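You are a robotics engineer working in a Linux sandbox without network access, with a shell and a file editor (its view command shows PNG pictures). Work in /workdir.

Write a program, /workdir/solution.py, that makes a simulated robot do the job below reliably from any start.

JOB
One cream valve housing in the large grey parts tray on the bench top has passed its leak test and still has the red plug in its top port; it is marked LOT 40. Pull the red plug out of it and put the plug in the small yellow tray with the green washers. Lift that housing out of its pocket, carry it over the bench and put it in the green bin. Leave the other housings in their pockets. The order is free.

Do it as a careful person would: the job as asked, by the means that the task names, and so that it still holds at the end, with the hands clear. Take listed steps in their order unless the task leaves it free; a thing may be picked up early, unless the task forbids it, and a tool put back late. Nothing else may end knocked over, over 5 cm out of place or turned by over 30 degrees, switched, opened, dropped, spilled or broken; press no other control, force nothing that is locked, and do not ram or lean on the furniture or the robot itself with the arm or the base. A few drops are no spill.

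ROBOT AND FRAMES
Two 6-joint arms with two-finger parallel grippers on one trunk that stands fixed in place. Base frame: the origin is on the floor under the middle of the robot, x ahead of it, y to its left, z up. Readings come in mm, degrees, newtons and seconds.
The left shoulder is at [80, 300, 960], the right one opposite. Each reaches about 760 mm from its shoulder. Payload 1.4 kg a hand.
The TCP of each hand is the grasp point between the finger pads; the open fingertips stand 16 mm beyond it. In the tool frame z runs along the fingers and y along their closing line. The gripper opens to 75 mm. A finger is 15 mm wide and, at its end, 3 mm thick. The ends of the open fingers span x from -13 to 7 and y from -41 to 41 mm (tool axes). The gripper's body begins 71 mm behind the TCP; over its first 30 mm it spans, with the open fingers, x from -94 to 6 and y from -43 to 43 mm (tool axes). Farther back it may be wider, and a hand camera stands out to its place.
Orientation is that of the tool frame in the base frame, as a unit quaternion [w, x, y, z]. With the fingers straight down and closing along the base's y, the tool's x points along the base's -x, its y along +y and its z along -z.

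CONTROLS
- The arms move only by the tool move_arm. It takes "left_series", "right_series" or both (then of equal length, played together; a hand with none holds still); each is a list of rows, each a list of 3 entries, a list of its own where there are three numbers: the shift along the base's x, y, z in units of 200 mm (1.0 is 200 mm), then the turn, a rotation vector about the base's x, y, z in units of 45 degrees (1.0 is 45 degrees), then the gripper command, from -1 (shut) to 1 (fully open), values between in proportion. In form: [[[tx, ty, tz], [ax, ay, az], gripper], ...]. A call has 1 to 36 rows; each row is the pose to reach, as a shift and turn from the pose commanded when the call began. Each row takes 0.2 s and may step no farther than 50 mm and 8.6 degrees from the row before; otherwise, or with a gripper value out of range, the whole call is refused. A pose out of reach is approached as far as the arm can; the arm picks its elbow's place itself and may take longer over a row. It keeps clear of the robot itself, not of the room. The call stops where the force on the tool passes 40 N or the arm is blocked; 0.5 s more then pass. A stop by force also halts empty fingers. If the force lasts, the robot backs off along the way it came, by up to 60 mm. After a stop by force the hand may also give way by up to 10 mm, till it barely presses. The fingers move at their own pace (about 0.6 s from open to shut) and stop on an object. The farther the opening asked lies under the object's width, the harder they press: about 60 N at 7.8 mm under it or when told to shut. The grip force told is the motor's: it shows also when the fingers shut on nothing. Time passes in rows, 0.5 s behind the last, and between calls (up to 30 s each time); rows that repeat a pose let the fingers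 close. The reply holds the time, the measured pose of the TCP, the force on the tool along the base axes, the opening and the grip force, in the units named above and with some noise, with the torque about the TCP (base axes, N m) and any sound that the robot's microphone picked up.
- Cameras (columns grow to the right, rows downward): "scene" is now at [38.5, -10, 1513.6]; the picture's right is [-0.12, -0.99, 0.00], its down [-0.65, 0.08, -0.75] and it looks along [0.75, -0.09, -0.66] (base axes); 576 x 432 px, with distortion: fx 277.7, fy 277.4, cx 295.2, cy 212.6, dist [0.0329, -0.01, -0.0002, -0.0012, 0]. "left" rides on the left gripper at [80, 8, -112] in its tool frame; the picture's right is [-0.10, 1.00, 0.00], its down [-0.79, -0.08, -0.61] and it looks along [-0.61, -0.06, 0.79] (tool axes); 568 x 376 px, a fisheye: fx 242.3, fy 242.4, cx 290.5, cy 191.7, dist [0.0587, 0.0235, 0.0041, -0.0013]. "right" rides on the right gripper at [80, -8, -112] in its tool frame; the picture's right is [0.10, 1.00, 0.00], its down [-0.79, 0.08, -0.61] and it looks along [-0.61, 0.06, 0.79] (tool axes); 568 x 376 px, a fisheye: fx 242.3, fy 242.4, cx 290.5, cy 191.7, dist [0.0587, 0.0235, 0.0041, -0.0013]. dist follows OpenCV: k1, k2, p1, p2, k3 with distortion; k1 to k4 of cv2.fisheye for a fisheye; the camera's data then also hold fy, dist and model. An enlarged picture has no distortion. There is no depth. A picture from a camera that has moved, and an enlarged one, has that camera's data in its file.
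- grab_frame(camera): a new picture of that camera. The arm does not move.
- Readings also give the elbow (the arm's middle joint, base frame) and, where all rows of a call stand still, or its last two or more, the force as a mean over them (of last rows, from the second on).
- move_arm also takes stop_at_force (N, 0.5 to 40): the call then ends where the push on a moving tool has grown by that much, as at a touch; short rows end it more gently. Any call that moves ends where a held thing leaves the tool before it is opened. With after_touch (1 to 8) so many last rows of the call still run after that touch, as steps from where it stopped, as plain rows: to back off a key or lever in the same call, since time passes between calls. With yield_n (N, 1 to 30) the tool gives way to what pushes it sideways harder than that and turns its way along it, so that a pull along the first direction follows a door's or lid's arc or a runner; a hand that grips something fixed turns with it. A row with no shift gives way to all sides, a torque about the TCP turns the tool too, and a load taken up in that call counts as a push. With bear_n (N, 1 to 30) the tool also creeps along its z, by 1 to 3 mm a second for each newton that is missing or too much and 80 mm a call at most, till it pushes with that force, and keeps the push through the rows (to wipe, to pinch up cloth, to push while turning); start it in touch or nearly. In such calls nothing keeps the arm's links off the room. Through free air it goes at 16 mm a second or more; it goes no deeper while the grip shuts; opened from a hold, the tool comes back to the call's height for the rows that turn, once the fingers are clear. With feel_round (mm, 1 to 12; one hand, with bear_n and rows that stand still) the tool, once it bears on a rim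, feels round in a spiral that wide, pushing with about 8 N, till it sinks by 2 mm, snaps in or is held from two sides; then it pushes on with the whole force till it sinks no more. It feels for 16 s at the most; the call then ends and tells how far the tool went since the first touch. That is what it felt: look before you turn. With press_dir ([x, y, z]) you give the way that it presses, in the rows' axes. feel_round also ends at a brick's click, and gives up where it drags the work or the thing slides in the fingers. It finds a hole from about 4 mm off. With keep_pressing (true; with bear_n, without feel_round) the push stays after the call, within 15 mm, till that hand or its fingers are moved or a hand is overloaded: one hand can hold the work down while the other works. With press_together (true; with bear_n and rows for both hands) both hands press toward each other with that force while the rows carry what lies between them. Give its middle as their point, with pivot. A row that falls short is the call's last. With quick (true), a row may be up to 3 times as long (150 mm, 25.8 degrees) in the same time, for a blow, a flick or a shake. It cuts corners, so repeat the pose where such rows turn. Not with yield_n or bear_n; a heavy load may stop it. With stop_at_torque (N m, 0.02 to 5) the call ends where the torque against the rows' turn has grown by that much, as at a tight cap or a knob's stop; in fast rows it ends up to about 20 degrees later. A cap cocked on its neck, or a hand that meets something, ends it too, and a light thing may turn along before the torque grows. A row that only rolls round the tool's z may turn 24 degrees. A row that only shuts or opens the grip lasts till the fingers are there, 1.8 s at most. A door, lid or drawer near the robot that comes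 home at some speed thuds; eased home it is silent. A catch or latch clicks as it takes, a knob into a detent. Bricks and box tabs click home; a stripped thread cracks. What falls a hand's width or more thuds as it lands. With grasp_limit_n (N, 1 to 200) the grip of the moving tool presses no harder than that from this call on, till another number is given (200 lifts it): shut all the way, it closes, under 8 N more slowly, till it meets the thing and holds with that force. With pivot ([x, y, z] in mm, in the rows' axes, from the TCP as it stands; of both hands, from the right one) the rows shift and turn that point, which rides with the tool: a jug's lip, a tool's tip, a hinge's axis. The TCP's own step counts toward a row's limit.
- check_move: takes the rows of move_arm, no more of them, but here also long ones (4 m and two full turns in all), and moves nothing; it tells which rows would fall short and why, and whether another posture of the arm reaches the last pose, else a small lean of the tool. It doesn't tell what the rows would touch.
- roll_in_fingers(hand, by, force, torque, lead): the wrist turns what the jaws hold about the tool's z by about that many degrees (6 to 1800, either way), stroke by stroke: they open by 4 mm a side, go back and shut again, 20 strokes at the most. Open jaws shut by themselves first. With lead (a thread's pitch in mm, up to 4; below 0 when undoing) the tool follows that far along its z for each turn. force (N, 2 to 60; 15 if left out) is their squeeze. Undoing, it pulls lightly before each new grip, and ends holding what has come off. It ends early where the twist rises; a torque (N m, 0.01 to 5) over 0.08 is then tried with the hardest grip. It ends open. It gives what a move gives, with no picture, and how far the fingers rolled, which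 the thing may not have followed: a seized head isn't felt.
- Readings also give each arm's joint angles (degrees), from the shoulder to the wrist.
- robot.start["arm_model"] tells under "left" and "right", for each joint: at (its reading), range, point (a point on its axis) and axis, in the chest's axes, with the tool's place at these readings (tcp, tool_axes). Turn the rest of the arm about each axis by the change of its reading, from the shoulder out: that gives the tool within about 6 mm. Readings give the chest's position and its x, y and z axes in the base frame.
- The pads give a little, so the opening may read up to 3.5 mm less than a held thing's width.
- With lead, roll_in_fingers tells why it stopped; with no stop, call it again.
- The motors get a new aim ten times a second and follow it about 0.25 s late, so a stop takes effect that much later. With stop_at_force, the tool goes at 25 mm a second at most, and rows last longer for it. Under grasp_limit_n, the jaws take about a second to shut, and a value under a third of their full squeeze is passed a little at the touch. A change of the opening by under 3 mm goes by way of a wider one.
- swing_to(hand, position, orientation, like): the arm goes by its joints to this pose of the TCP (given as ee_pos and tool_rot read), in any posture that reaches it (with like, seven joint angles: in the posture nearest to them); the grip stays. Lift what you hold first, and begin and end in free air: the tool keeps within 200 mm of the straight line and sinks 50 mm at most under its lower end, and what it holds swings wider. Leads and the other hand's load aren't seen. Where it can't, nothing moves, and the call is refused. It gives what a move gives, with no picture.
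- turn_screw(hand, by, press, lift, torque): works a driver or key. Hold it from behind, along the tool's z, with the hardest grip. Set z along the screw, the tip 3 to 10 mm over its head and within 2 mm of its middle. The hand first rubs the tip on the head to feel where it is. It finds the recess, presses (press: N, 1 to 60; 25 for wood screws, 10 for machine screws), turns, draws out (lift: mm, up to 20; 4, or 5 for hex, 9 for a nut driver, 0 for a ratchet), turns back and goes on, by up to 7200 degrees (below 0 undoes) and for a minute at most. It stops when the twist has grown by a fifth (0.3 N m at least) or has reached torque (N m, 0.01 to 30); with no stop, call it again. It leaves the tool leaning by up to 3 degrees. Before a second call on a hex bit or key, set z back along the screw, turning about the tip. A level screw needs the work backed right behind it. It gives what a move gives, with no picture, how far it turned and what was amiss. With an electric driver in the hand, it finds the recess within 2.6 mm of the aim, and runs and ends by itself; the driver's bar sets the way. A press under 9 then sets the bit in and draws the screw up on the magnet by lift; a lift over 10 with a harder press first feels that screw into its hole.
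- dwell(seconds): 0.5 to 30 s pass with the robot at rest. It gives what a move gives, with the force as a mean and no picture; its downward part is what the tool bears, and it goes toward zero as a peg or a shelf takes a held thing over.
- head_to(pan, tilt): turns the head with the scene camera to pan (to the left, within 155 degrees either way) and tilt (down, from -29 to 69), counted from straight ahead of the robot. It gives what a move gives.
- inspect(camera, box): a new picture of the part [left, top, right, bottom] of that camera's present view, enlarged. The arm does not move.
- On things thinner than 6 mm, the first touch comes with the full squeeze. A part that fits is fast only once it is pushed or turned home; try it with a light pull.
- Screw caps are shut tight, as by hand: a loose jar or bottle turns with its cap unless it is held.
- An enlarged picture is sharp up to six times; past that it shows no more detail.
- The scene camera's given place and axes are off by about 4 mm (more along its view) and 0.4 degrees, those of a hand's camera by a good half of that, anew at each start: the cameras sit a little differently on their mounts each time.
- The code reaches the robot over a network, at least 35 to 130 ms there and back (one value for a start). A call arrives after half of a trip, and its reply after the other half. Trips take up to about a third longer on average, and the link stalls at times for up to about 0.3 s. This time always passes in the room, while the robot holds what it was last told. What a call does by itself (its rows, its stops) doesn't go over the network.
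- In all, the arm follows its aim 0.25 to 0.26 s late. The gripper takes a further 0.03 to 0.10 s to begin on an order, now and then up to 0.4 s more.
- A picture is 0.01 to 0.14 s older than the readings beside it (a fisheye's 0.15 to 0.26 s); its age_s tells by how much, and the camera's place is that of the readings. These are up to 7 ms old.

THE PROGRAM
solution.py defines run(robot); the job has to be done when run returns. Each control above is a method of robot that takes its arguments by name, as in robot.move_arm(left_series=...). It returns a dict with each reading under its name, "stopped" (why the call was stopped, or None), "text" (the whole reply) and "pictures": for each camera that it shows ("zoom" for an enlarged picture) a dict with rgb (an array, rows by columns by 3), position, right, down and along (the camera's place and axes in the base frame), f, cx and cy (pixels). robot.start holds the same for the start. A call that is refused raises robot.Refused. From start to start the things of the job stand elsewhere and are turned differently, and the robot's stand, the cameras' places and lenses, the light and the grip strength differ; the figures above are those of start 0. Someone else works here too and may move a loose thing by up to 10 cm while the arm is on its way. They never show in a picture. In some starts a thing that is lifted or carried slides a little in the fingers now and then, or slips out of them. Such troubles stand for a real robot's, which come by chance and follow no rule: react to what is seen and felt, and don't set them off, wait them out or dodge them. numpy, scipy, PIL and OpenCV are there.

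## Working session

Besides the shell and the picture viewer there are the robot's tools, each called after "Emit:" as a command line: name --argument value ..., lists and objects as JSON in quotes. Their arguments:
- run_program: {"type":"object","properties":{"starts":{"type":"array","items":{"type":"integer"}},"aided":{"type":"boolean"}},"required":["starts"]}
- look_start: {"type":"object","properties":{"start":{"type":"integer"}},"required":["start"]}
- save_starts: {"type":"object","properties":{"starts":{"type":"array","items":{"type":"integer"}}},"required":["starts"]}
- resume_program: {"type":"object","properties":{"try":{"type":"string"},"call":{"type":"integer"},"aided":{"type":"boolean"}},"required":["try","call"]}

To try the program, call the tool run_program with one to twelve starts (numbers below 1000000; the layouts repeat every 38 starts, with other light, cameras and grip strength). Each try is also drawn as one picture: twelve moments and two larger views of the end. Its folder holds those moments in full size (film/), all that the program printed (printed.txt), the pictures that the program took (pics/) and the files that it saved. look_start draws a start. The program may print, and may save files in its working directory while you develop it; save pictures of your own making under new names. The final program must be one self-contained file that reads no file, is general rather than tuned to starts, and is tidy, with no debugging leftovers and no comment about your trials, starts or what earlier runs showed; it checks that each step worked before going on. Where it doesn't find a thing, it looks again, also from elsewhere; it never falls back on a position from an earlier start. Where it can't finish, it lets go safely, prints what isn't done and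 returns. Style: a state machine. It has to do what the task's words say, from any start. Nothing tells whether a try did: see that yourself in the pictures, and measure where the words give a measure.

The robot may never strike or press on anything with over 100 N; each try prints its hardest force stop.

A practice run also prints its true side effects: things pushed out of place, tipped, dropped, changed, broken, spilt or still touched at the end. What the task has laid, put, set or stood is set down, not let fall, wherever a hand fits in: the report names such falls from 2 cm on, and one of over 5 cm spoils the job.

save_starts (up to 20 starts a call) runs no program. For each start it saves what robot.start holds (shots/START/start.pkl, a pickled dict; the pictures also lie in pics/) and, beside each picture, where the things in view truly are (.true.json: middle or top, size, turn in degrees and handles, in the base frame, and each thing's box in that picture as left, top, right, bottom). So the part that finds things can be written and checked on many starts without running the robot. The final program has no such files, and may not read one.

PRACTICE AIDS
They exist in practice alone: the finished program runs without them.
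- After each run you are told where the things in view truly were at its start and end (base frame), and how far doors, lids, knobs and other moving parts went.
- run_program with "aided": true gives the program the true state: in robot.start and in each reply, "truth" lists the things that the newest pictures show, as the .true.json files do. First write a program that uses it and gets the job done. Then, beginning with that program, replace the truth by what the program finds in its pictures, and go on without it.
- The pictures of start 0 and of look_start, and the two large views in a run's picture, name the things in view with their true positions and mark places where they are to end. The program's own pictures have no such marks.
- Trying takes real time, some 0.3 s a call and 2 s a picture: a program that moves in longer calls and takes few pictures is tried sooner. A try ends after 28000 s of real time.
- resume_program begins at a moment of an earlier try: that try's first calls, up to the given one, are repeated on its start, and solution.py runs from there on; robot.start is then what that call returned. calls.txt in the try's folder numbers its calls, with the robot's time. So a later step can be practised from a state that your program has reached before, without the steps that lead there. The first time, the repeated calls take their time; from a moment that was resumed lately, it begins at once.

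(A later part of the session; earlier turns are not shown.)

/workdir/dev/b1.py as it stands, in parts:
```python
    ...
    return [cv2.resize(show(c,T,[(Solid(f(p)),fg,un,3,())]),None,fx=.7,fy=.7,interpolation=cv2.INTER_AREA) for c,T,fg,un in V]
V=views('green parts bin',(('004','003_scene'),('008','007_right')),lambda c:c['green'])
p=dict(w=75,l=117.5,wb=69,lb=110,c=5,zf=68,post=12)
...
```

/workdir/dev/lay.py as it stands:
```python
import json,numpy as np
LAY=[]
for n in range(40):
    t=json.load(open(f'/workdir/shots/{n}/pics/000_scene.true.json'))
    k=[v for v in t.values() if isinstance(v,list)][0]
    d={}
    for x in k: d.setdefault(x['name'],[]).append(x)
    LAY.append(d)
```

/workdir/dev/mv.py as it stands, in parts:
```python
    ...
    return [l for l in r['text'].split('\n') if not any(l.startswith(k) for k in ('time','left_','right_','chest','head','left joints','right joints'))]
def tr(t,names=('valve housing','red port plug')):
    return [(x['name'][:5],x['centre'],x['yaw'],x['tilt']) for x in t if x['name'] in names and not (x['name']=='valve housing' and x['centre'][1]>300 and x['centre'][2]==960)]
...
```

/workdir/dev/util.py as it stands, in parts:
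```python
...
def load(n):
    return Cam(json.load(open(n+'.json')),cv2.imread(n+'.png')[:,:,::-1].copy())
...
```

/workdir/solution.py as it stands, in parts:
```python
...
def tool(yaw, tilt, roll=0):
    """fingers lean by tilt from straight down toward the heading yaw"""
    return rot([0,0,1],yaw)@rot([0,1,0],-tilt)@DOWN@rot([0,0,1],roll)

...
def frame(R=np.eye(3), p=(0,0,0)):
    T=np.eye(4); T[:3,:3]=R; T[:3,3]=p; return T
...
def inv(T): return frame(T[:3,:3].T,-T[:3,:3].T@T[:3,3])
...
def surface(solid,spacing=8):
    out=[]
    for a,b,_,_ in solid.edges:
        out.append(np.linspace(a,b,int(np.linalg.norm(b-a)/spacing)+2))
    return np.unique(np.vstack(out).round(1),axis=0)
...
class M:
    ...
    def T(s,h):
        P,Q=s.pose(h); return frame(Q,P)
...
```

```bash
mkdir -p /workdir/src && cd /workdir
cat > src/10_geometry.py <<'E'
"""Unplug the passed valve housing, put its plug in the yellow tray and the housing in the green bin.

The left hand lifts the housing by its tube. The right hand pulls the plug, sets it down in the
tray, takes the housing over and sets it down in the bin. Things are located by fitting their
outlines to the pictures. The arms are soft and their readings are off by centimetres, so every
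approach is steered by the hand's own camera. Lengths are in mm, angles in degrees, and poses
are 4x4 matrices, often a stack of them.
"""
import itertools
from functools import lru_cache

import cv2
import numpy as np
from scipy.spatial import ConvexHull
from scipy.spatial.transform import Rotation

X, Y, Z = np.eye(3)


# ------------------------------------------------------------------ poses

def shift(by):
    by = np.asarray(by, float)
    pose = np.tile(np.eye(4), by.shape[:-1] + (1, 1))
    pose[..., :3, 3] = by
    return pose


def spin(vector):
    """The turn given by a rotation vector."""
    vector = np.asarray(vector, float)
    pose = shift(0 * vector)
    turns = Rotation.from_rotvec(vector.reshape(-1, 3), degrees=True).as_matrix()
    pose[..., :3, :3] = turns.reshape(vector.shape + (3,))
    return pose


def turn(axis, angle):
    return spin(np.multiply.outer(angle, axis))


def aim(heading, lean):
    """A tool whose fingers lean from straight down toward a heading."""
    return turn(Z, heading) @ turn(Y, 180 - np.asarray(lean))


def place(pose):
    return pose[..., :3, 3]


def attitude(pose):
    return shift(-place(pose)) @ pose


def apply(pose, points):
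    points = np.asarray(points, float)
    offset = place(pose) if points.ndim == 1 else place(pose)[..., None, :]
    return points @ np.swapaxes(pose[..., :3, :3], -1, -2) + offset


def inverse(pose):
    return np.linalg.inv(pose)


def step_between(start, end):
    """Shift and rotation vector, along the base axes, that lead from one pose to another."""
    turns = end[..., :3, :3] @ np.swapaxes(start[..., :3, :3], -1, -2)
    vector = Rotation.from_matrix(turns.reshape(-1, 3, 3)).as_rotvec(degrees=True)
    return np.concatenate([place(end) - place(start), vector.reshape(turns.shape[:-1])], -1)


def stepped(pose, step):
    step = np.asarray(step, float)
    return shift(place(pose) + step[..., :3]) @ spin(step[..., 3:]) @ attitude(pose)


def blend(start, end, share):
    return stepped(start, np.multiply.outer(share, step_between(start, end)))


def norm(vectors):
    return np.linalg.norm(vectors, axis=-1)


def unit(vectors):
    return vectors / np.maximum(norm(vectors), 1e-9)[..., None]


def dot(a, b):
    return (a * b).sum(-1)


def ramp(value, zero, one):
    return np.clip((value - zero) / (one - zero), 0, 1)


def lean_of(axis):
    """Angle between a direction and straight up."""
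    return np.degrees(np.arccos(np.clip(axis[..., 2], -1, 1)))
E
cat > src/20_shapes.py <<'E'


# ------------------------------------------------------------------ shapes

class Solid:
    """A union of convex pieces, each given by its corner points."""

    def __init__(self, pieces):
        self.pieces = pieces
        self.corners = np.vstack(pieces)
        self.planes, self.faces, edges = [], [], []
        for piece in pieces:
            hull = ConvexHull(piece)
            normals = hull.equations[:, :3]
            self.planes.append(np.unique(hull.equations.round(5), axis=0))
            self.faces += list(piece[hull.simplices])
            for face, (triangle, neighbours) in enumerate(zip(hull.simplices, hull.neighbors)):
                for corner, other in enumerate(neighbours):
                    if other > face and normals[face] @ normals[other] < 1 - 1e-8:
                        ends = piece[np.delete(triangle, corner)]
                        edges.append([*ends, normals[face], normals[other]])
        self.edges = np.array(edges)

    @lru_cache(maxsize=None)
    def skin(self, spacing=16):
        """Points spread over the surface."""
        spread = [self.corners]
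        for face in self.faces:
            count = int(norm(face - np.roll(face, 1, 0)).max() / spacing * 1.5) + 1
            shares = [(i, j, count - i - j) for i in range(count + 1) for j in range(count + 1 - i)]
            spread.append(np.array(shares) @ face / count)
        points = np.vstack(spread)
        points = points[self.gap(points) > -1]
        return points[np.unique((points / spacing).round(), axis=0, return_index=True)[1]]

    def gap(self, points):
        """How far each point is outside, at least."""
        return np.min([(p[:, :3] @ points.T + p[:, 3:]).max(0) for p in self.planes], axis=0)

    def depth(self, eye, rays):
        """Where each ray from the eye first meets the solid, in lengths of that ray."""
        first = np.full(len(rays), np.inf)
        for planes in self.planes:
            slope = rays @ planes[:, :3].T
            slope[np.abs(slope) < 1e-12] = 1e-12
            cross = -(planes[:, :3] @ eye + planes[:, 3]) / slope
            enter = np.where(slope < 0, cross, 0).max(1)
            leave = np.where(slope > 0, cross, np.inf).min(1)
            first = np.where(enter < leave, np.minimum(first, enter), first)
        return first

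    def outline(self, eye, spacing):
        """Points on the outline as seen from the eye, with their outward normals."""
        a, b, one, other = self.edges.transpose(1, 0, 2)
        rim = (dot(eye - a, one) > 0) != (dot(eye - a, other) > 0)
        a, b, outward = a[rim], b[rim], (one + other)[rim]
        normals = np.cross(b - a, a - eye)
        counts = np.maximum(np.round(norm(normals) / norm((a + b) / 2 - eye) / spacing), 1).astype(int)
        normals = unit(normals) * np.sign(dot(normals, outward))[:, None]
        edge = np.repeat(np.arange(len(counts)), counts)
        along = (np.arange(len(edge)) - (np.cumsum(counts) - counts)[edge] + .5) / counts[edge]
        points, normals = a[edge] + (b - a)[edge] * along[:, None], normals[edge]
        free = np.isinf(self.depth(eye, points + .3 * normals - eye))
        return points[free], normals[free]


def box(xs, ys, zs):
    return np.array(list(itertools.product(xs, ys, zs)), float)


def span(half):
    return -half, half


def chamfered(xs, ys, zs, cut):
    return np.vstack([box((xs[0] + cut, xs[1] - cut), ys, zs), box(xs, (ys[0] + cut, ys[1] - cut), zs)])


def lathe(axis, centre, rings, sides=16):
    """A round piece about a coordinate axis, from (place along it, radius) pairs."""
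    angles = np.arange(sides) * 2 * np.pi / sides
    circle = np.c_[np.cos(angles), np.sin(angles)]
    return np.vstack([np.insert(circle * radius + centre, axis, at, axis=1) for at, radius in rings])


def tapered(piece, half_top, height, inset):
    """A piece of a container whose walls stand farther in at the bottom."""
    scale = 1 - (1 - piece[:, 2:] / height) * inset / np.array(half_top)
    return np.c_[piece[:, :2] * scale, piece[:, 2]]


# The housing's frame lies in its middle, with the tube toward -x and the plug toward +z.
HOUSING_TOP = [
    chamfered((-70, 47.4), span(26.2), (-37.5, -18), 4.2),
    chamfered((-22.2, 47.4), span(22.7), (-19, 15.2), 2.4),
    box((46.4, 74), span(17.8), (-38, 15.2)),
    box((45.9, 73.9), span(13.7), (14.2, 39.5)),
    np.vstack([box((10.4, 46.9), span(16.4), (14.2, 28.1)), box((13.4, 46.9), span(13.4), [31.1])]),
    lathe(2, (-5.1, 0), [(14.2, 13.9), (28.6, 13.9)]),
    lathe(0, (0, 17.9), [(-74, 18), (-37.2, 18), (-18.2, 12)]),
    lathe(1, (45.4, 42.5), [(7, 8.7), (10, 8.7)], 10),
    box((-57.7, -21.2), span(23.4), (9.5, 12.5))]
HOUSING_FOOT = [
    box((46.4, 74), span(17.8), (-41.4, -37)),
    np.vstack([box((-16.6, 46.3), span(25.9), [-36.5]), box((4.6, 46.3), span(25.9), [-51.5])])]
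POCKETED = Solid(HOUSING_TOP)
HOUSING = Solid(HOUSING_TOP + HOUSING_FOOT)
POCKET_HEIGHT = 60

# The plug's frame lies in its middle, with the tab toward +z and flat across x.
PLUG_SEAT = shift([-5.1, 0, 33])
PLUG_HEAD = [lathe(2, (0, 0), [(-4.4, 14.4), (-2.5, 14.4)], 24), box(span(1.5), span(9.8), (-3, 12.5))]
PLUG = Solid(PLUG_HEAD + [lathe(2, (0, 0), [(-12.5, 9), (-4, 10)])])
SEATED_PLUG = Solid([apply(PLUG_SEAT, piece) for piece in PLUG_HEAD])

# The containers' frames lie on the bench under their middles; the bin's low front is toward -y.
BIN_HALF, BIN_HEIGHT, BIN_FLOOR = (75.5, 117.5), 125, 4
BIN = Solid([tapered(piece, BIN_HALF, BIN_HEIGHT, 3.5) for piece in [
    box(span(73), span(115), (0, BIN_FLOOR)),
    box(span(73), (114.5, 117.5), (0, BIN_HEIGHT)),
    box(span(70), (104, 115), (108, 116)),
    box(span(73), (-117.5, -114.5), (0, 70)),
    *(box((side * 72.5, side * 75.5), span(115), (0, BIN_HEIGHT)) for side in (1, -1)),
    *(box((side * 66.5, side * 73.5), (-117.5, -114), (0, BIN_HEIGHT)) for side in (1, -1))]])
TRAY_HALF, TRAY_HEIGHT, WASHER_TOP = (57, 45.4), 24, 10
TRAY_BLOCK = Solid([tapered(chamfered(span(57), span(45.4), (0, TRAY_HEIGHT), 4), TRAY_HALF, TRAY_HEIGHT, 1.5)])
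TRAY = Solid([*(box((side * 53, side * 57), span(45.4), (0, TRAY_HEIGHT)) for side in (1, -1)),
              *(box(span(57), (side * 41.4, side * 45.4), (0, TRAY_HEIGHT)) for side in (1, -1))])

BENCH_HEIGHT = 900
BENCH = Solid([box(span(2000), span(2000), (-500, 0))])


@lru_cache(maxsize=None)
def finger_pieces(opening):
    blade = [(7, 16, 3), (-13, 16, 3), (-87, -51, 22), (7, -51, 22)]
    return [piece * [1, side, 1] for side in (1, -1) for piece in (
        np.array([(x, opening / 2 + k * thick, z) for x, z, thick in blade for k in (0, 1)]),
        box((-100, 7), (opening / 2, opening / 2 + 29), (-70, -51)))]


@lru_cache(maxsize=None)
def hand_solid(side, opening):
    """The gripper with its wrist and camera, in the tool frame."""
    lens = 8 if side == 'left' else -8
    return Solid(finger_pieces(opening) + [
        box((-98, 6), span(45), (-101, -59)),
        lathe(2, (-43, 0), [(-101, 33), (-200, 33)], 8),
        box((-135, -43), span(36), (-215, -135)),
        box((-85, -5), span(42), (-280, -200)),
        np.vstack([box((-20, -10), span(7), (-142, -128)), box((85, 95), (lens - 7, lens + 7), (-129, -115))]),
        box((76, 106), (lens - 13, lens + 13), (-138, -106))])
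E
cat > src/40_planning.py <<'E'


# ------------------------------------------------------------------ planning

class Linkage:
    """An arm with a base yaw, three parallel pitch joints and two wrist axes that meet."""

    def __init__(self, model, chest):
        used = norm(np.array(model['axis'], float)) > .5
        self.home = np.array(model['at'], float)[used]
        self.limits = np.array(model['range'], float)[used]
        self.axes = unit(np.array(model['axis'], float)[used])
        self.points = np.array(model['point'], float)[used] + chest
        self.tool = shift(np.add(model['tcp'], chest))
        self.tool[:3, :3] = Rotation.from_matrix(np.transpose(model['tool_axes'])).as_matrix()

        square = np.r_[self.home[:4], self.limits[4].mean(), self.home[5]]
        links = np.array(self.links(square))
        self.axes = np.einsum('nij,nj->ni', links[:, :3, :3], self.axes)
        self.points = np.array([apply(link, point) for link, point in zip(links, self.points)])
        self.home, self.tool = square, links[-1] @ self.tool
        self.wrist = self.points[5] + self.axes[5] * ((self.points[4] - self.points[5]) @ self.axes[5])

    def links(self, joints):
        moves = (shift(point) @ turn(axis, joints[..., i] - self.home[i]) @ shift(-point)
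                 for i, (axis, point) in enumerate(zip(self.axes, self.points)))
        return list(itertools.accumulate(moves, np.matmul))

    def pose(self, joints):
        return self.links(joints)[-1] @ self.tool

    def joints(self, poses):
        """Joint angles for tool poses, and how much room they leave to the limits (about mm)."""
        def level(v):
            return (v - self.points[0]) @ (X + 1j * Y)

        def upright(v):
            return v @ (Z + 1j * np.cross(self.axes[1], Z))

        move = poses @ inverse(self.tool)
        yaw = np.angle(level(apply(move, self.wrist)) / level(self.wrist), deg=True)
        move = shift(self.points[0]) @ turn(Z, -yaw) @ shift(-self.points[0]) @ move
        basis = np.array([self.axes[3], self.axes[4], np.cross(self.axes[3], self.axes[4])])
        turns = Rotation.from_matrix((basis @ move[..., :3, :3] @ basis.T).reshape(-1, 3, 3))
        pitch, swing, roll = turns.as_euler('XYZ', degrees=True).T.reshape((3,) + yaw.shape)

        upper, fore = upright(np.diff(self.points[1:4], axis=0))
        reach = upright(apply(move, self.wrist) - self.points[1])
        reach = reach - upright(self.wrist - self.points[3]) * np.exp(1j * np.radians(pitch))
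        bend = np.arccos(np.clip((abs(reach) ** 2 - abs(upper) ** 2 - abs(fore) ** 2)
                                 / (2 * abs(upper * fore)), -1, 1)) - np.angle(fore / upper)
        shoulder, elbow = np.angle(reach / (upper + fore * np.exp(1j * bend)), deg=True), np.degrees(bend)
        joints = self.home + np.stack(
            [yaw, shoulder, elbow, pitch - shoulder - elbow, swing, roll * (basis[2] @ self.axes[5])], -1)
        middle, half = self.limits.mean(1), np.ptp(self.limits, axis=1) / 2
        joints = (joints - middle + 180) % 360 - 180 + middle
        room = 2.5 * (half - abs(joints - middle)).min(-1)
        return joints, np.minimum(room, abs(upper) + abs(fore) - abs(reach))


def clearance(poses, points, obstacles, cap=60):
    """For each pose, the least gap between the points that ride on it and the (pose, solid) obstacles."""
    cloud = apply(poses.reshape(-1, 4, 4), points).reshape(-1, 3).T.astype(np.float32, order='C')
    gaps = np.full(cloud.shape[1], float(cap))
    for pose, solid in obstacles:
        corners = apply(pose, solid.corners)
        near = np.flatnonzero(cloud[2] < corners[:, 2].max() + cap)
        low, high = corners.min(0)[:, None] - cap, corners.max(0)[:, None] + cap
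        near = near[((cloud[:, near] > low) & (cloud[:, near] < high)).all(0)]
        gaps[near] = np.minimum(gaps[near], solid.gap(apply(inverse(pose), cloud[:, near].T)))
    return gaps.reshape(poses.shape[:-2] + (-1,)).min(-1)


def search(rough, fine, bounds, rounds=7, count=140):
    """The parameters within bounds that score best; the cheap score picks those worth the dear one."""
    random = np.random.default_rng(0)
    low, high = np.array(bounds, float).T
    trials = random.uniform(low, high, (60 * count, len(low)))
    best, scores = trials[:0], np.zeros(0)
    for stage in range(rounds):
        trials = trials[np.argsort(-rough(trials), kind='stable')[:count * (1 if stage else 3)]]
        best, scores = np.vstack([best, trials]), np.r_[scores, fine(trials)]
        order = np.argsort(-scores)[:count // 8]
        best, scores = best[order], scores[order]
        scatter = (high - low) * .1 * .7 ** stage * random.normal(size=(2 * count, len(low)))
        trials = np.clip(random.choice(best, 2 * count) + scatter, low, high)
    return best[0], scores[0]
E
cat > dev/p0.py <<'E'
import pickle,time,glob
for f in ('10_geometry','20_shapes','40_planning'): exec(open(f'/workdir/src/{f}.py').read())
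exec(open('/workdir/dev/lay.py').read())
np.set_printoptions(precision=1,suppress=True,linewidth=160)
def start(n): return pickle.load(open(f'/workdir/shots/{n}/start.pkl','rb'))
def arms(s): return {h:Linkage(s['arm_model'][h],s['chest position']) for h in ('left','right')}
def truth(n,name,z=None):
    t=LAY[n][name][0]; return shift(t['centre'][:2]+[z if z is not None else t['centre'][2]])@turn(Z,t['yaw'])
E
cat > dev/t1.py <<'E'
exec(open('/workdir/dev/p0.py').read())
for n in (0,1,5):
  for h,a in arms(start(n)).items():
    q=np.random.default_rng(0).uniform(a.limits[:,0]+5,a.limits[:,1]-5,(5000,6)); q[:,1]=np.abs(q[:,1])*.7; T=a.pose(q)
    t=time.time(); q2,m=a.joints(T); t=time.time()-t
    e=step_between(T,a.pose(q2)); print(n,h,a.home,round(t,3),np.percentile(norm(e[:,:3]),[50,90,99]),np.percentile(np.abs(q-q2).max(1),[50,80,90]))
print(a.joints(a.tool), len(hand_solid('left',40).skin()),len(HOUSING.skin()),len(hand_solid('left',40).skin(28)))
E
python3 dev/t1.py
```

```text
0 left [ -0.3   7.8 118.2  53.7  90.   -0.3] 0.006 [ 537.8 1045.2 1310.6] [153.  249.4 279.8]
0 right [  0.1   7.8 118.3  53.3  90.   -0.2] 0.006 [0.  0.  0.1] [0.  0.  0.1]
1 left [  0.3   8.  118.3  53.7  90.   -0.2] 0.006 [ 541.5 1045.  1311.9] [154.2 250.2 281. ]
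1 right [ 11.    7.6 118.7  53.4  90.   11. ] 0.006 [0.  0.1 0.1] [0.  0.  0.1]
5 left [-0.2 26.6 93.3 59.9 90.  -0.2] 0.006 [ 538.4 1045.5 1310.5] [153.2 249.4 279.9]
5 right [ -0.2   8.1 118.4  54.2  90.   -0.3] 0.016 [0.  0.1 0.1] [0.  0.  0.1]
(array([ -0.2,   8.1, 118.4,  54.2,  90. ,  -0.3]), np.float64(84.525)) 582 202 198
```

```bash
cd /workdir && python3 -c "
exec(open('/workdir/dev/p0.py').read())
print(start(0)['arm_model']['left'])"
```

```text
{'at': [-0.33, 7.82, 0.0, 118.16, 53.74, 89.43, -0.32], 'range': [[-148.0, 173.0], [-88.0, 118.0], [0.0, 0.0], [2.0, 175.0], [-88.0, 88.0], [2.0, 178.0], [-118.0, 118.0]], 'point': [[60.0, 300.0, -40.9], [80.0, 300.1, 0.0], [80.0, 300.1, 0.0], [115.9, 300.3, 261.5], [349.4, 301.6, 166.2], [389.3, 301.9, 92.4], [349.9, 301.3, 56.9]], 'axis': [[0.0, 0.0, -1.0], [-0.0057, 1.0, 0.0], [0.0, 0.0, 0.0], [-0.0057, 1.0, 0.0], [-0.0057, 1.0, 0.0], [1.0, 0.0057, 0.0048], [-0.0049, 0.0099, 0.9999]], 'slides': [False, False, False, False, False, False, False], 'tcp': [306.6, 300.0, -74.3], 'tool_axes': [[-1.0, 0.0, -0.0049], [0.0, 1.0, -0.0099], [0.0049, -0.0099, -0.9999]]}
```

```bash
cd /workdir && python3 - <<'E'
s=open('src/40_planning.py').read()
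s=s.replace("""        joints = self.home + np.stack(
            [yaw, shoulder, elbow, pitch - shoulder - elbow, swing, roll * (basis[2] @ self.axes[5])], -1)
""","""        joints = self.home + np.stack([yaw * self.axes[0, 2], shoulder, elbow, pitch - shoulder - elbow,
                                       swing, roll * (basis[2] @ self.axes[5])], -1)
""")
open('src/40_planning.py','w').write(s)
E
python3 dev/t1.py
cat > dev/t2.py <<'E'
exec(open('/workdir/dev/p0.py').read())
import sys
A=arms(start(0)); R=A['right']
def grasp(x,z,pitch,heading=0): return shift([x,0,z])@aim(heading,pitch)
def lower(arm,side,opening,load,held,target,floor,half,obst,rest):
    """held: load pose in the tool frame"""
    hand=hand_solid(side,opening).skin(); pts=np.vstack([hand,apply(held,load.skin())]); G=inverse(held)
    def poses(x):
        o=turn(Z,x[:,2])@turn(Y,x[:,3])@turn(X,x[:,4])
        z=floor-apply(o,load.corners)[...,2].min(-1)
        low=target@shift(np.c_[x[:,:2],z])@o@G
        out=unit((place(low)-arm.points[0])*[1,1,0])
        st=np.c_[x[:,5:7],np.full(len(x),135),np.cross(out,Z)*x[:,7:8]]
        return np.array([stepped(low,st*u) for u in (0,.25,.5,.75,1)])
    def pen(x): return .25*np.abs(x[:,3]-rest)+.4*np.abs(x[:,4])+.03*norm(x[:,:2])+.03*norm(x[:,5:7])+.05*np.abs(x[:,7])
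    def parts(x):
        P=poses(x); return arm.joints(P)[1].min(0),np.minimum(clearance(P,pts,obst),clearance(P,hand,[(target,BENCH)])).min(0)
    def rough(x): return np.minimum(arm.joints(poses(x)[::4])[1].min(0),30)-pen(x)
    def fine(x): r,c=parts(x); return np.minimum(np.minimum(r,c),30)-pen(x)
    x,s=search(rough,fine,[span(half[0]),span(half[1]),span(180),span(35),span(30),span(70),span(70),(-10,40)])
    return x,parts(x[None])
WALLS=Solid(BIN.pieces[1:])
for g in eval(sys.argv[1]):
    out=[];t=time.time()
    for n in range(0,38,2):
        B=truth(n,'green parts bin',900)
        x,(r,c)=lower(R,'right',56,HOUSING,inverse(grasp(*g,180)),B,4,(40,50),[(B,WALLS)],0)
        out.append([n,r[0],c[0],x[3],x[4],x[7]])
    print(g,time.time()-t); print(np.array(out).T.round().astype(int))
E
python3 dev/t2.py "[(35,8,45),(35,8,30),(35,22,30)]"
```

```text
0 left [ -0.3   7.8 118.2  53.7  90.   -0.3] 0.009 [0. 0. 0.] [0. 0. 0.]
0 right [  0.1   7.8 118.3  53.3  90.   -0.2] 0.007 [0.  0.  0.1] [0.  0.  0.1]
1 left [  0.3   8.  118.3  53.7  90.   -0.2] 0.006 [0. 0. 0.] [0. 0. 0.]
1 right [ 11.    7.6 118.7  53.4  90.   11. ] 0.006 [0.  0.1 0.1] [0.  0.  0.1]
5 left [-0.2 26.6 93.3 59.9 90.  -0.2] 0.006 [0.1 0.1 0.1] [0.  0.1 0.1]
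5 right [ -0.2   8.1 118.4  54.2  90.   -0.3] 0.018 [0.  0.1 0.1] [0.  0.  0.1]
(array([ -0.2,   8.1, 118.4,  54.2,  90. ,  -0.3]), np.float64(84.525)) 582 202 198
(35, 8, 45) 10.587124109268188
[[  0   2   4   6   8  10  12  14  16  18  20  22  24  26  28  30  32  34  36]
 [ 35  36  36  56  33  29  81  32  32  63  82  45  32  46  35  91 104  70  39]
 [  2  14  13   1  13  13  13  13   0  14  14  14   2   6  13  14  14  14   1]
 [  0 -13  -1   1  -5   0   3  -1   2  -2  -3  -3  -1   1  -4   0  -1  -1   0]
 [  1   0   0  -1   0   0   0   0   0   1   0  -1   2   0   1   0   1   0   0]
 [ 12   8   0   6  24   5  29  34  -3   0  13  20   5  31  23  10   5   4   2]]
(35, 8, 30) 10.40108323097229
[[ 0  2  4  6  8 10 12 14 16 18 20 22 24 26 28 30 32 34 36]
 [30 81 48 36 30 35 38 33 33 85 52 34 40 42 32 66 42 43 49]
 [ 3 13 14  5 13 13 14 11 -1 15 13 14  1 10 13 14 13 14  3]
 [ 0 -4  0 -1  5  0  1 -2  1 -3 -3  0  3 -4 -1  5 -4  0 -1]
 [-1 -1  0  2  1  2  0  0  0  1 -1 -1  0  0  1  0 -1  1  0]
 [24 24 24 19 31 18 20 15  0 22 25 25  5 25 29 38  6 14 40]]
(35, 22, 30) 9.59944772720337
[[ 0  2  4  6  8 10 12 14 16 18 20 22 24 26 28 30 32 34 36]
 [53 71 33 31 32 49 43 37 32 62 36 29 61 30 31 33 34 48 36]
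 [ 2 15 15  7 13 14 15 14  6 15 15 15  5 13 14 14 14 14  5]
 [ 1 -3  0 -1  5  0  1 -2  2  0 -2  2  1  1 -4  0  0 -1 -3]
 [ 3  0  0  3  1  0  0  0  2 -1  3  0  0 -1  0  0 -3  1 -1]
 [22 21 20 17 38 28 37 28 17 11 29 30 30 31 26 22  2 12 33]]
```

```bash
cd /workdir && python3 - <<'E'
s=open('dev/t2.py').read()
s=s.replace("o=turn(Z,x[:,2])","o=turn(Z,x[:,2]+yaw0)").replace("135","160").replace("obst,rest):","obst,rest,yaw0):").replace("span(180)","span(45)")
s=s.replace("return x,parts(x[None])","return s,x,parts(x[None])")
s=s.replace("x,(r,c)=lower(R,'right',56,HOUSING,inverse(grasp(*g,180)),B,4,(40,50),[(B,WALLS)],0)","s,x,(r,c)=max((lower(R,'right',56,HOUSING,inverse(grasp(*g,180)),B,4,(30,40),[(B,WALLS)],0,y) for y in (90,-90)),key=lambda v:v[0])")
s=s.replace("range(0,38,2)","(0,5,6,11,14,16,17,21,23,24,28,36,37,1,4,30,20,2)").replace("x[3],x[4]","x[2],x[3],x[4]")
open('dev/t2.py','w').write(s)
E
python3 dev/t2.py "[(35,8,45),(35,8,30),(35,22,35),(58,25,25)]"
```

```text
(35, 8, 45) 18.7248752117157
[[  0   5   6  11  14  16  17  21  23  24  28  36  37   1   4  30  20   2]
 [ 32  44  93  32  39  35  29  46  36  31  33  31  54  33  31 115  80  56]
 [  7   2   2  11  14   2   9  14   2  14  14  11   2  14  14  14  15  14]
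 [ 16  34 -34  -8   3 -25 -13   2 -35  -4   1 -12  34   1   2   1  -2   4]
 [ -1   0   2   2   0   0  -1   0   1  -1  -1   1   0   0  -3   0   0  -1]
 [ -1   1   1   2   0   0   1   0   0   2   0   0   0   0   0   0   0  -3]
 [ 28  27  18  27  28  16  32  26  27  30  36  23  22  -6   7  25  19   5]]
(35, 8, 30) 18.961491107940674
[[  0   5   6  11  14  16  17  21  23  24  28  36  37   1   4  30  20   2]
 [ 30  34  30  29  29  42  28  35  31  31  30  29  34 101  58  49  53  39]
 [ 13   2  12  10  13   3  14  15   2  14  14  12   3  15  15  15  15  15]
 [  6 -36  -5 -13   2 -34   4   2  36  -3  -2  -7  33   0  -1   0  -2   1]
 [  2   2   0   0  -1   0   0  -2   0   4   0   0   1  -2  -3   1   0  -1]
 [ -9   0   8   4   0  -2  -4  -2  -1   5   0   9  -1   0   0   1   2  -1]
 [ 26  30  22  23  30  23  31  37  24  25  24  27  27  28  27  39  33  13]]
(35, 22, 35) 17.02906060218811
[[  0   5   6  11  14  16  17  21  23  24  28  36  37   1   4  30  20   2]
 [ 46  33  42  56  29  33  30  32  33  29  29  54  32  71  49  48  72  59]
 [  6   6   5   6  15   6  15  14   6  14  15   6   6  15  15  15  15  15]
 [ 26 -35 -34 -29   2  26  13   4  33 -12  -1 -25 -33   1  -1   0   2   1]
 [  0   0   0   0   0   0  -9   0   0   0  -1   0   0   0  -1   0   0   0]
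 [  0   0   0   0  -2   0  -2   0   0   1   1   0   1   0   0   0  -1   0]
 [ 25  26  18  24  40  27  28  31  26  35  27  26  25  21  17  30  28  18]]
(58, 25, 25) 14.031741380691528
[[  0   5   6  11  14  16  17  21  23  24  28  36  37   1   4  30  20   2]
 [ 30  30  39  43  32  31  31  32  31  31  31  30  34  86  49  36  48  40]
 [  6   0   6   6  15   6  18  15   0  17  15   5   1  15  15  15  15  15]
 [ 30  44 -30 -30   1 -32   3   4  43  -2  -3 -26  39   0  -1  -1  -1   0]
 [  0   1  -1   0   0   0  -7   0   1  -5  -2   0   0   0  -1  -1   0   0]
 [ -1   0   0   0  -6   0  -8  -4   0  10   4   0  -1   0   1   0   0   1]
 [ 25  31  24  22  25  37  26  29  26  35  29  28  26  30  22  24  31  23]]
```

```bash
cd /workdir && python3 - <<'E'
s=open('dev/t2.py').read()
s=s.replace(".25*np.abs(x[:,3]-rest)+.4*np.abs(x[:,4])+.03*norm(x[:,:2])+.03*norm(x[:,5:7])+.05*np.abs(x[:,7])",".05*np.abs(x[:,3]-rest)+.08*np.abs(x[:,4])+.01*norm(x[:,:2])+.01*norm(x[:,5:7])+.01*np.abs(x[:,7])")
s=s.replace("np.minimum(r,c),30","np.minimum(r,c),25").replace("'right',56,HOUSING,inverse(grasp(*g,180))","'right',g[3],HOUSING,inverse(grasp(*g[:3],180))").replace("(0,5,6,11,14,16,17,21,23,24,28,36,37,1,4,30,20,2)","(0,5,6,16,23,36,37,1,4,30,20)")
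s=s.replace("(-10,40)])","(-10,40)],rounds=10)")
open('dev/t2.py','w').write(s)
E
python3 dev/t2.py "[(35,8,45,48),(35,8,55,48),(35,8,30,48),(30,24,45,36),(60,28,30,30),(60,28,45,30),(60,28,60,30)]"
```

```text
(35, 8, 45, 48) 11.518027544021606
[[  0   5   6  16  23  36  37   1   4  30  20]
 [ 30  46  31  30  43  31  42  40  48  78  69]
 [ 18   4  18  13   4  18   5  19  20  20  19]
 [  4 -34  -6 -10  33  -1  33   7   9  -8   6]
 [ -6  -5 -11  -2  -4   9  -9  -1 -18  -2   0]
 [-11   0   9   7   0   6   0   0   0   0   1]
 [ 21  29  31  28  20  29  23  -3  28  18  15]]
(35, 8, 55, 48) 12.262417554855347
[[  0   5   6  16  23  36  37   1   4  30  20]
 [ 31  36  31  31  50  31  30  77  84  41  50]
 [ 13   4  16  14   4  18   4  19  20  19  19]
 [ 11  32  -8 -32  33   0  26  -4   4   4   5]
 [ -8  -3 -13 -31 -12   1  -9  -4 -15  -5   2]
 [ -7   3   6   5   1   7   0   0   0  -1   0]
 [ 25  19  30  29  27  25  21  -2  19   2  -1]]
(35, 8, 30, 48) 11.557498931884766
[[  0   5   6  16  23  36  37   1   4  30  20]
 [ 30  29  36  31  32  30  30 106  52  41  43]
 [ 20  10  20  18   9  20  13  20  20  20  20]
 [  0  -1   0  -2  -3  -1   3   7  -6   7   6]
 [  2  -2  -1   0   4   1  -3   0  -2  -2   0]
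 [-12  19  11  13 -21  12 -19   0   0   1   1]
 [ 23  34  27  26  24  22  32  27  26  28  18]]
(30, 24, 45, 36) 12.242537021636963
[[  0   5   6  16  23  36  37   1   4  30  20]
 [ 31  43  30  30  43  29  43 110  74  82  76]
 [ 18   8  18  13   7  20   8  25  25  25  25]
 [  4  30 -11 -14  26 -10 -30  -1  -1   1   0]
 [ -7  -9  -4  -5  -7   1  -8  -3  -5  -3  -6]
 [-13  -9   5   6  -4   2   9   0  -1   0   0]
 [ 30  24  39  30  34  18  21  17  23  19  26]]
(60, 28, 30, 30) 10.966867685317993
[[  0   5   6  16  23  36  37   1   4  30  20]
 [ 30  30  30  30  42  31  31  78  57  30  38]
 [ 23  19  25  22  12  21  15  25  25  25  25]
 [ 11  11   3  13 -16  17  19  -1   2   5  -2]
 [-19 -19 -24 -18 -23 -35 -16  -6  -3  -5  -6]
 [-15 -20 -17 -14  27 -22 -16   0   0   1  -1]
 [ 32  21  23  23  32  21  36  28  27  31  36]]
(60, 28, 45, 30) 10.50326943397522
[[  0   5   6  16  23  36  37   1   4  30  20]
 [ 30  30  30  30  44  30  34  38  45  39  57]
 [ 18  10  19  18   8  18   9  25  25  25  26]
 [ 25  36 -24 -24  32   0  34  -6   0  -2   5]
 [-16 -13 -16 -18  -4   1 -13 -12 -12 -12 -12]
 [ -4  -3   1   7  -1  12  -3   0   0   0   1]
 [ 30  26  26  27  23  24  34  12  21  22  25]]
(60, 28, 60, 30) 11.174096584320068
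[[  0   5   6  16  23  36  37   1   4  30  20]
 [ 33  31  31  31  30  30  31 117  49  76 119]
 [ 20  12  23  18  13  23  15  22  25  22  22]
 [ 26 -32 -22 -27  31 -20  31   1  -4   0   1]
 [-20 -17 -21 -20 -18 -22 -18  -2 -19   2   0]
 [ -1   1   1   1   0   1  -2   0   0   0   0]
 [ 22  29  22  24  26  24  33  17  17  -1  36]]
```

```bash
cd /workdir && cat dev/e5.py; echo -----; cat dev/e6.py; echo; echo ----; cat runs/010_start0/printed.txt | cut -c1-260 | head -50
```

```text
def run(robot):
    import pickle
    m=M(robot); log=[]
    m.rel('left',[0,0,140]); m.rel('right',[0,0,140])
    m.go('right',[300,-250,1100],tool(30,45))
    m.go('left',[330,163,1080],tool(0,45))
    H=Solid(housing(HP));P=Solid(plug(HP))
    T=frame(p=[526,163,960])
    G=grasp(-48,17,62)
    for back in (110,70,45):
        m.settle('left',T@G@frame(p=[0,0,-back]))
        robot.dwell(seconds=.5)
        c=zoom(robot,'left',apply(T,H.points))
        L=[(H,c.col['cream'],np.maximum(c.col['red'],c.col['dark']),2,()),(P,c.col['red'],c.col['dark'],.7,(H,))]
        T,sc,vis=fit(c,T,L,15,(5,1,5),T0=frame(p=[526,163,960]))
        print(T[:3,3],np.degrees(rotvec(T[:3,:3])),sc,vis); rep(m,'left')
    m.settle('left',T@G,step=10); rep(m,'left','at')
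    m.rel('left',[0,0,0],grip=-1,hold=4); rep(m,'left','shut')
    c=zoom(robot,'left',apply(T,H.points)); print(tr(c.truth))
    m.rel('left',[0,0,70],step=10); rep(m,'left','up')
    c=zoom(robot,'left',apply(m.T('left')@inv(G),H.points)); print(tr(c.truth))
    m.go('right',[370,-130,1100],tool(45,52))
    for yaw,beta,pitch in ((-45,0,0),(-45,35,0),(-45,-35,0),(-45,-80,0),(-45,80,0),(-85,0,0),(-85,50,-20),(0,0,0),(-45,0,0)):
        W=frame(rot([0,0,1],yaw)@rot([1,0,0],beta)@rot([0,1,0],pitch),[490,40,1070])
        m.settle('left',W@G,n=2,step=25); rep(m,'left')
        robot.dwell(seconds=.5)
        Th=m.T('left')@inv(G)
        for cam in ('scene','right'):
            c=zoom(robot,cam,apply(Th,box((-80,80),(-30,30),(-58,58)))); log.append((cam,Th,c.d))
        print(Th[:3,3],tr(c.truth))
    pickle.dump(log,open('log.pkl','wb'))
-----
def run(robot):
    m=M(robot); m.grip['left']=-1
    H=Solid(housing(HP));P=Solid(plug(HP))
    m.go('right',[360,-150,1090],tool(45,55))
    m.settle('left',frame(rot([0,0,1],-50)@rot([1,0,0],17),[480,20,1020])@grasp(-52,17,62),n=2,step=20)
    T=m.T('left')@inv(grasp(-52,17,62))
    G=frame(tool(90,50),[-5,2,32.5])@frame(p=[-7,0,-16])
    for k,(back,up) in enumerate(((70,20),(30,10),(12,6))):
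        m.settle('right',T@frame(p=[0,0,up])@G@frame(p=[0,0,-back]),grip=1 if k<1 else -.45,step=20)
        robot.dwell(seconds=.5)
        c=zoom(robot,'right',apply(T,box((-80,80),(-30,30),(-60,60))))
        T=coarse(c,T,[(housing(HP),c.col['cream'],1),(plug(HP),c.col['red'],3)],c.col['dark'])
        L=[(H,c.col['cream'],np.maximum(c.col['red'],c.col['dark']),2,()),(P,c.col['red'],c.col['dark'],.7,(H,))]
        T,sc,vis=fit(c,T,L,15,6,(10,7,5,3,3,2,2))
        print(T[:3,3],np.degrees(rotvec(T[:3,:3])),sc,vis,tr(c.truth)); rep(m,'right')
    m.settle('right',T@G,step=5); rep(m,'right','at')
    c=zoom(robot,'right',apply(T,box((-25,15),(-25,25),(20,50))))
    m.rel('right',[0,0,0],grip=-1,hold=4); rep(m,'right','shut')
    c=zoom(robot,'right',apply(T,box((-25,15),(-25,25),(20,50)))); print(tr(c.truth))
    for i in range(10):
        m.rel('right',T[:3,2]*5,step=2.5); rep(m,'right','up'); print('     L',m.last['left_ee_pos'],m.last['left_ft_force'],m.last['left_grip_width'],tr(robot.grab_frame(camera='right')['truth']))
    c=zoom(robot,'right',apply(m.T('right'),box((-25,25),(-25,25),(-10,40))))

----
[ 472.2   29.5 1035.5] [ 15.5  -3.3 -49. ] 0.7051671732522796 0.7360178970917226 [('valve', [478.0, 20.0, 1015.0], -49.0, 11), ('red p', [470.0, 19.0, 1047.0], -49.0, 11)]
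 83.1 [408.4, -33.5, 1110.2] F [0.4, 0.1, 0.3] M [0.0, -0.02, 0.06] w 75.1 0.1 None []
[ 472.1   29.  1032.9] [ 15.5  -3.3 -48.8] 0.7664473684210527 0.7715736040609137 [('valve', [478.0, 20.0, 1015.0], -49.0, 11), ('red p', [470.0, 19.0, 1047.0], -49.0, 11)]
 87.8 [435.8, -0.4, 1102.5] F [-0.9, 0.1, 0.0] M [0.04, 0.0, -0.06] w 20.5 0.0 None []
[ 471.9   28.1 1032.3] [ 15.3  -3.3 -48.9] 0.6581632653061225 0.8730512249443207 [('valve', [478.0, 20.0, 1015.0], -49.0, 11), ('red p', [470.0, 19.0, 1047.0], -49.0, 11)]
 93.8 [448.6, 10.8, 1088.2] F [1.1, 1.8, -0.7] M [0.08, -0.02, 0.03] w 20.5 0.0 None []
at 100.6 [457.8, 18.5, 1075.6] F [1.9, 1.0, 0.8] M [0.08, -0.1, -0.05] w 20.5 0.2 None []
shut 102.5 [457.8, 17.5, 1074.4] F [-0.7, 0.4, -0.2] M [0.05, -0.06, 0.0] w 3.0 60.2 None []
[('valve', [477.0, 20.0, 1015.0], -49.0, 11), ('red p', [469.0, 19.0, 1047.0], -49.0, 11)]
up 103.8 [457.3, 17.5, 1074.7] F [-0.1, 0.0, -2.2] M [0.14, -0.12, 0.03] w 3.0 59.7 None []
     L [441.9, 56.9, 1035.9] [2.9, -0.8, -0.8] 37.3 [('valve', [477.0, 19.0, 1015.0], -49.0, 11), ('red p', [469.0, 19.0, 1047.0], -49.0, 11)]
up 105.0 [456.0, 16.3, 1074.9] F [-1.2, -1.4, -2.9] M [0.15, -0.19, 0.0] w 3.0 60.1 None []
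     L [441.1, 55.7, 1035.8] [2.5, 0.0, -0.9] 37.3 [('valve', [476.0, 18.0, 1015.0], -49.0, 11), ('red p', [468.0, 17.0, 1047.0], -49.0, 11)]
up 106.2 [456.0, 13.9, 1077.4] F [-0.5, -0.5, -4.1] M [0.17, -0.26, -0.08] w 3.0 60.1 None []
     L [440.8, 53.9, 1037.1] [2.0, -1.0, 0.2] 37.3 [('valve', [475.0, 15.0, 1017.0], -49.0, 11), ('red p', [467.0, 15.0, 1049.0], -50.0, 10)]
up 107.4 [455.1, 13.1, 1079.0] F [0.0, -0.9, -4.6] M [0.19, -0.33, -0.05] w 3.0 60.4 None []
     L [440.8, 52.8, 1038.4] [1.8, -0.9, -0.5] 37.3 [('valve', [475.0, 13.0, 1018.0], -50.0, 10), ('red p', [467.0, 13.0, 1051.0], -50.0, 10)]
up 108.6 [454.7, 12.1, 1081.1] F [-1.9, -1.7, -6.6] M [0.2, -0.45, 0.0] w 3.0 60.3 None []
     L [440.9, 51.8, 1040.1] [0.9, -0.9, -0.8] 37.3 [('valve', [474.0, 12.0, 1021.0], -50.0, 10), ('red p', [467.0, 12.0, 1053.0], -50.0, 9)]
up 109.8 [455.0, 10.4, 1083.4] F [1.2, 0.0, -4.2] M [0.2, -0.47, -0.08] w 3.0 59.9 None []
     L [440.7, 50.9, 1042.0] [1.9, -0.9, -0.5] 37.3 [('valve', [474.0, 10.0, 1023.0], -50.0, 10), ('red p', [466.0, 11.0, 1055.0], -50.0, 9)]
up 111.0 [454.7, 9.0, 1087.9] F [2.3, 1.8, -3.9] M [0.2, -0.48, -0.04] w 3.0 59.4 None []
     L [440.8, 49.3, 1045.3] [0.2, 0.2, 0.8] 37.3 [('valve', [474.0, 8.0, 1027.0], -50.0, 10), ('red p', [466.0, 9.0, 1059.0], -50.0, 9)]
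up 112.2 [454.3, 7.9, 1091.0] F [1.1, 1.4, -4.2] M [0.19, -0.45, -0.03] w 3.0 60.1 None []
     L [440.5, 47.6, 1047.9] [1.5, -0.4, 1.3] 37.4 [('valve', [474.0, 7.0, 1030.0], -50.0, 10), ('red p', [466.0, 8.0, 1063.0], -50.0, 9)]
up 113.4 [454.1, 6.5, 1093.9] F [-0.4, -0.2, -6.9] M [0.25, -0.54, -0.04] w 3.0 60.4 None []
     L [440.5, 46.7, 1050.7] [-0.3, 0.5, 1.3] 37.2 [('valve', [473.0, 5.0, 1033.0], -50.0, 10), ('red p', [465.0, 6.0, 1066.0], -50.0, 9)]
up 114.6 [453.6, 5.2, 1095.3] F [1.0, 0.2, -7.4] M [0.26, -0.59, -0.08] w 3.0 60.6 None []
     L [440.2, 45.6, 1052.0] [-0.4, 0.4, 0.1] 37.2 [('valve', [473.0, 4.0, 1035.0], -50.0, 10), ('red p', [465.0, 5.0, 1067.0], -50.0, 8)]
```

```bash
cd /workdir && cat > dev/t3.py <<'E'
exec(open('/workdir/dev/p0.py').read())
import sys
A=arms(start(0)); R=A['right']; L=A['left']
TUBE=shift([-50,0,17])@aim(0,62)
def tab(lean): return PLUG_SEAT@shift([0,2,-.5])@aim(90,lean)@shift([-7,0,-16])
def meet(n,G,rs,ls,drop):
    hx,hy,_=LAY[n]['red port plug'][0]['centre']
    obst=[(truth(n,'green parts bin',900),BIN),(shift([0,0,925]),BENCH),(shift([hx,hy+260,960]),Solid([box(span(80),span(80),span(55))]))]
    lp=np.vstack([apply(TUBE,hand_solid('left',38).skin(28)),HOUSING.skin(28)]); rp=hand_solid('right',30).skin(28)
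    def poses(x): return shift(x[:,:3])@turn(Z,x[:,3])@turn(Y,x[:,4])@turn(X,x[:,5])
    def reach(x):
        H=poses(x); return np.minimum(np.min([L.joints(H@s@TUBE)[1] for s in ls],0),np.min([R.joints(H@s)[1] for s in rs],0))
    def clear(x):
        H=poses(x); return np.minimum(clearance(H@drop,lp,obst),np.min([clearance(H@s,rp,obst) for s in rs[:2]],0))
    pen=lambda x: .02*(x[:,2]-1000)
    x,s=search(lambda x:np.minimum(reach(x),45)-pen(x),lambda x:np.minimum(np.minimum(reach(x),clear(x)),45)-pen(x),[(hx-55,hx+20),(-60,200),(980,1200),(-130,10),(-50,50),(-40,70)],rounds=9)
    print(n,(hx,hy),x.round(),reach(x[None]).round(),clear(x[None]).round())
I=np.eye(4)
for lean in (50,40):
  G=tab(lean); print('tab',lean,clearance(G[None],hand_solid('right',20).skin(8),[(TUBE,hand_solid('left',38))]))
  for n in (2,0,1,5,30):
    meet(n,G,[G,shift([0,0,20])@G@shift([0,0,-70]),shift([0,0,80])@G],[I,shift([0,0,-80])],shift([0,0,-60]))
for g in ((35,22,30),(60,33,30),(37,10,30)):
  G=shift([g[0],0,g[1]])@aim(180,g[2]); print(g,clearance(G[None],hand_solid('right',70).skin(8),[(TUBE,hand_solid('left',60))]))
  for n in (2,0,5):
    meet(n,G,[G,G@shift([0,0,-90])],[I,TUBE@shift([0,0,-70])@inverse(TUBE)],shift([0,0,-10]))
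E
python3 dev/t3.py
```

```text
tab 50 [-0.9]
2 (471.0, 113.0) [ 437.   78. 1064.  -36.   -7.   47.] [74.] [45.]
0 (521.0, 163.0) [ 477.  -36. 1064.  -73.   -7.   47.] [70.] [45.]
1 (521.0, 263.0) [ 518.  101. 1064.  -48.   -6.   47.] [103.] [45.]
5 (571.0, 213.0) [ 570.   21. 1064.  -80.   -7.   47.] [96.] [45.]
30 (571.0, 163.0) [ 542.   30. 1064.  -49.   -6.   47.] [97.] [45.]
tab 40 [-1.2]
2 (471.0, 113.0) [ 460.   94. 1057.  -24.   -6.   53.] [82.] [45.]
0 (521.0, 163.0) [ 495.   18. 1057.  -60.   -6.   53.] [82.] [45.]
1 (521.0, 263.0) [ 515.  160. 1057.  -58.   -0.   53.] [111.] [45.]
5 (571.0, 213.0) [ 578.   90. 1057.  -62.   -7.   53.] [120.] [45.]
30 (571.0, 163.0) [ 519.  -45. 1057.  -73.   -6.   53.] [82.] [45.]
(35, 22, 30) [25.5]
2 (471.0, 113.0) [ 417.    8. 1015.  -96.   -3.   70.] [57.] [45.]
0 (521.0, 163.0) [ 499.   72. 1020.  -75.   -6.   64.] [58.] [45.]
5 (571.0, 213.0) [ 535.  122. 1015.  -63.   -3.   70.] [50.] [45.]
(60, 33, 30) [42.5]
2 (471.0, 113.0) [ 420.   13. 1015.  -93.   -2.   70.] [52.] [45.]
0 (521.0, 163.0) [ 504.   31. 1020.  -79.   -8.   70.] [54.] [45.]
5 (571.0, 213.0) [ 520.   36. 1015.  -97.   -2.   70.] [50.] [45.]
(37, 10, 30) [25.8]
2 (471.0, 113.0) [ 421.   96. 1019.  -46.    1.   67.] [46.] [45.]
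0 (521.0, 163.0) [ 472.  183. 1019.  -51.    5.   70.] [47.] [45.]
5 (571.0, 213.0) [ 527.  105. 1015.  -83.   -4.   70.] [67.] [45.]
```

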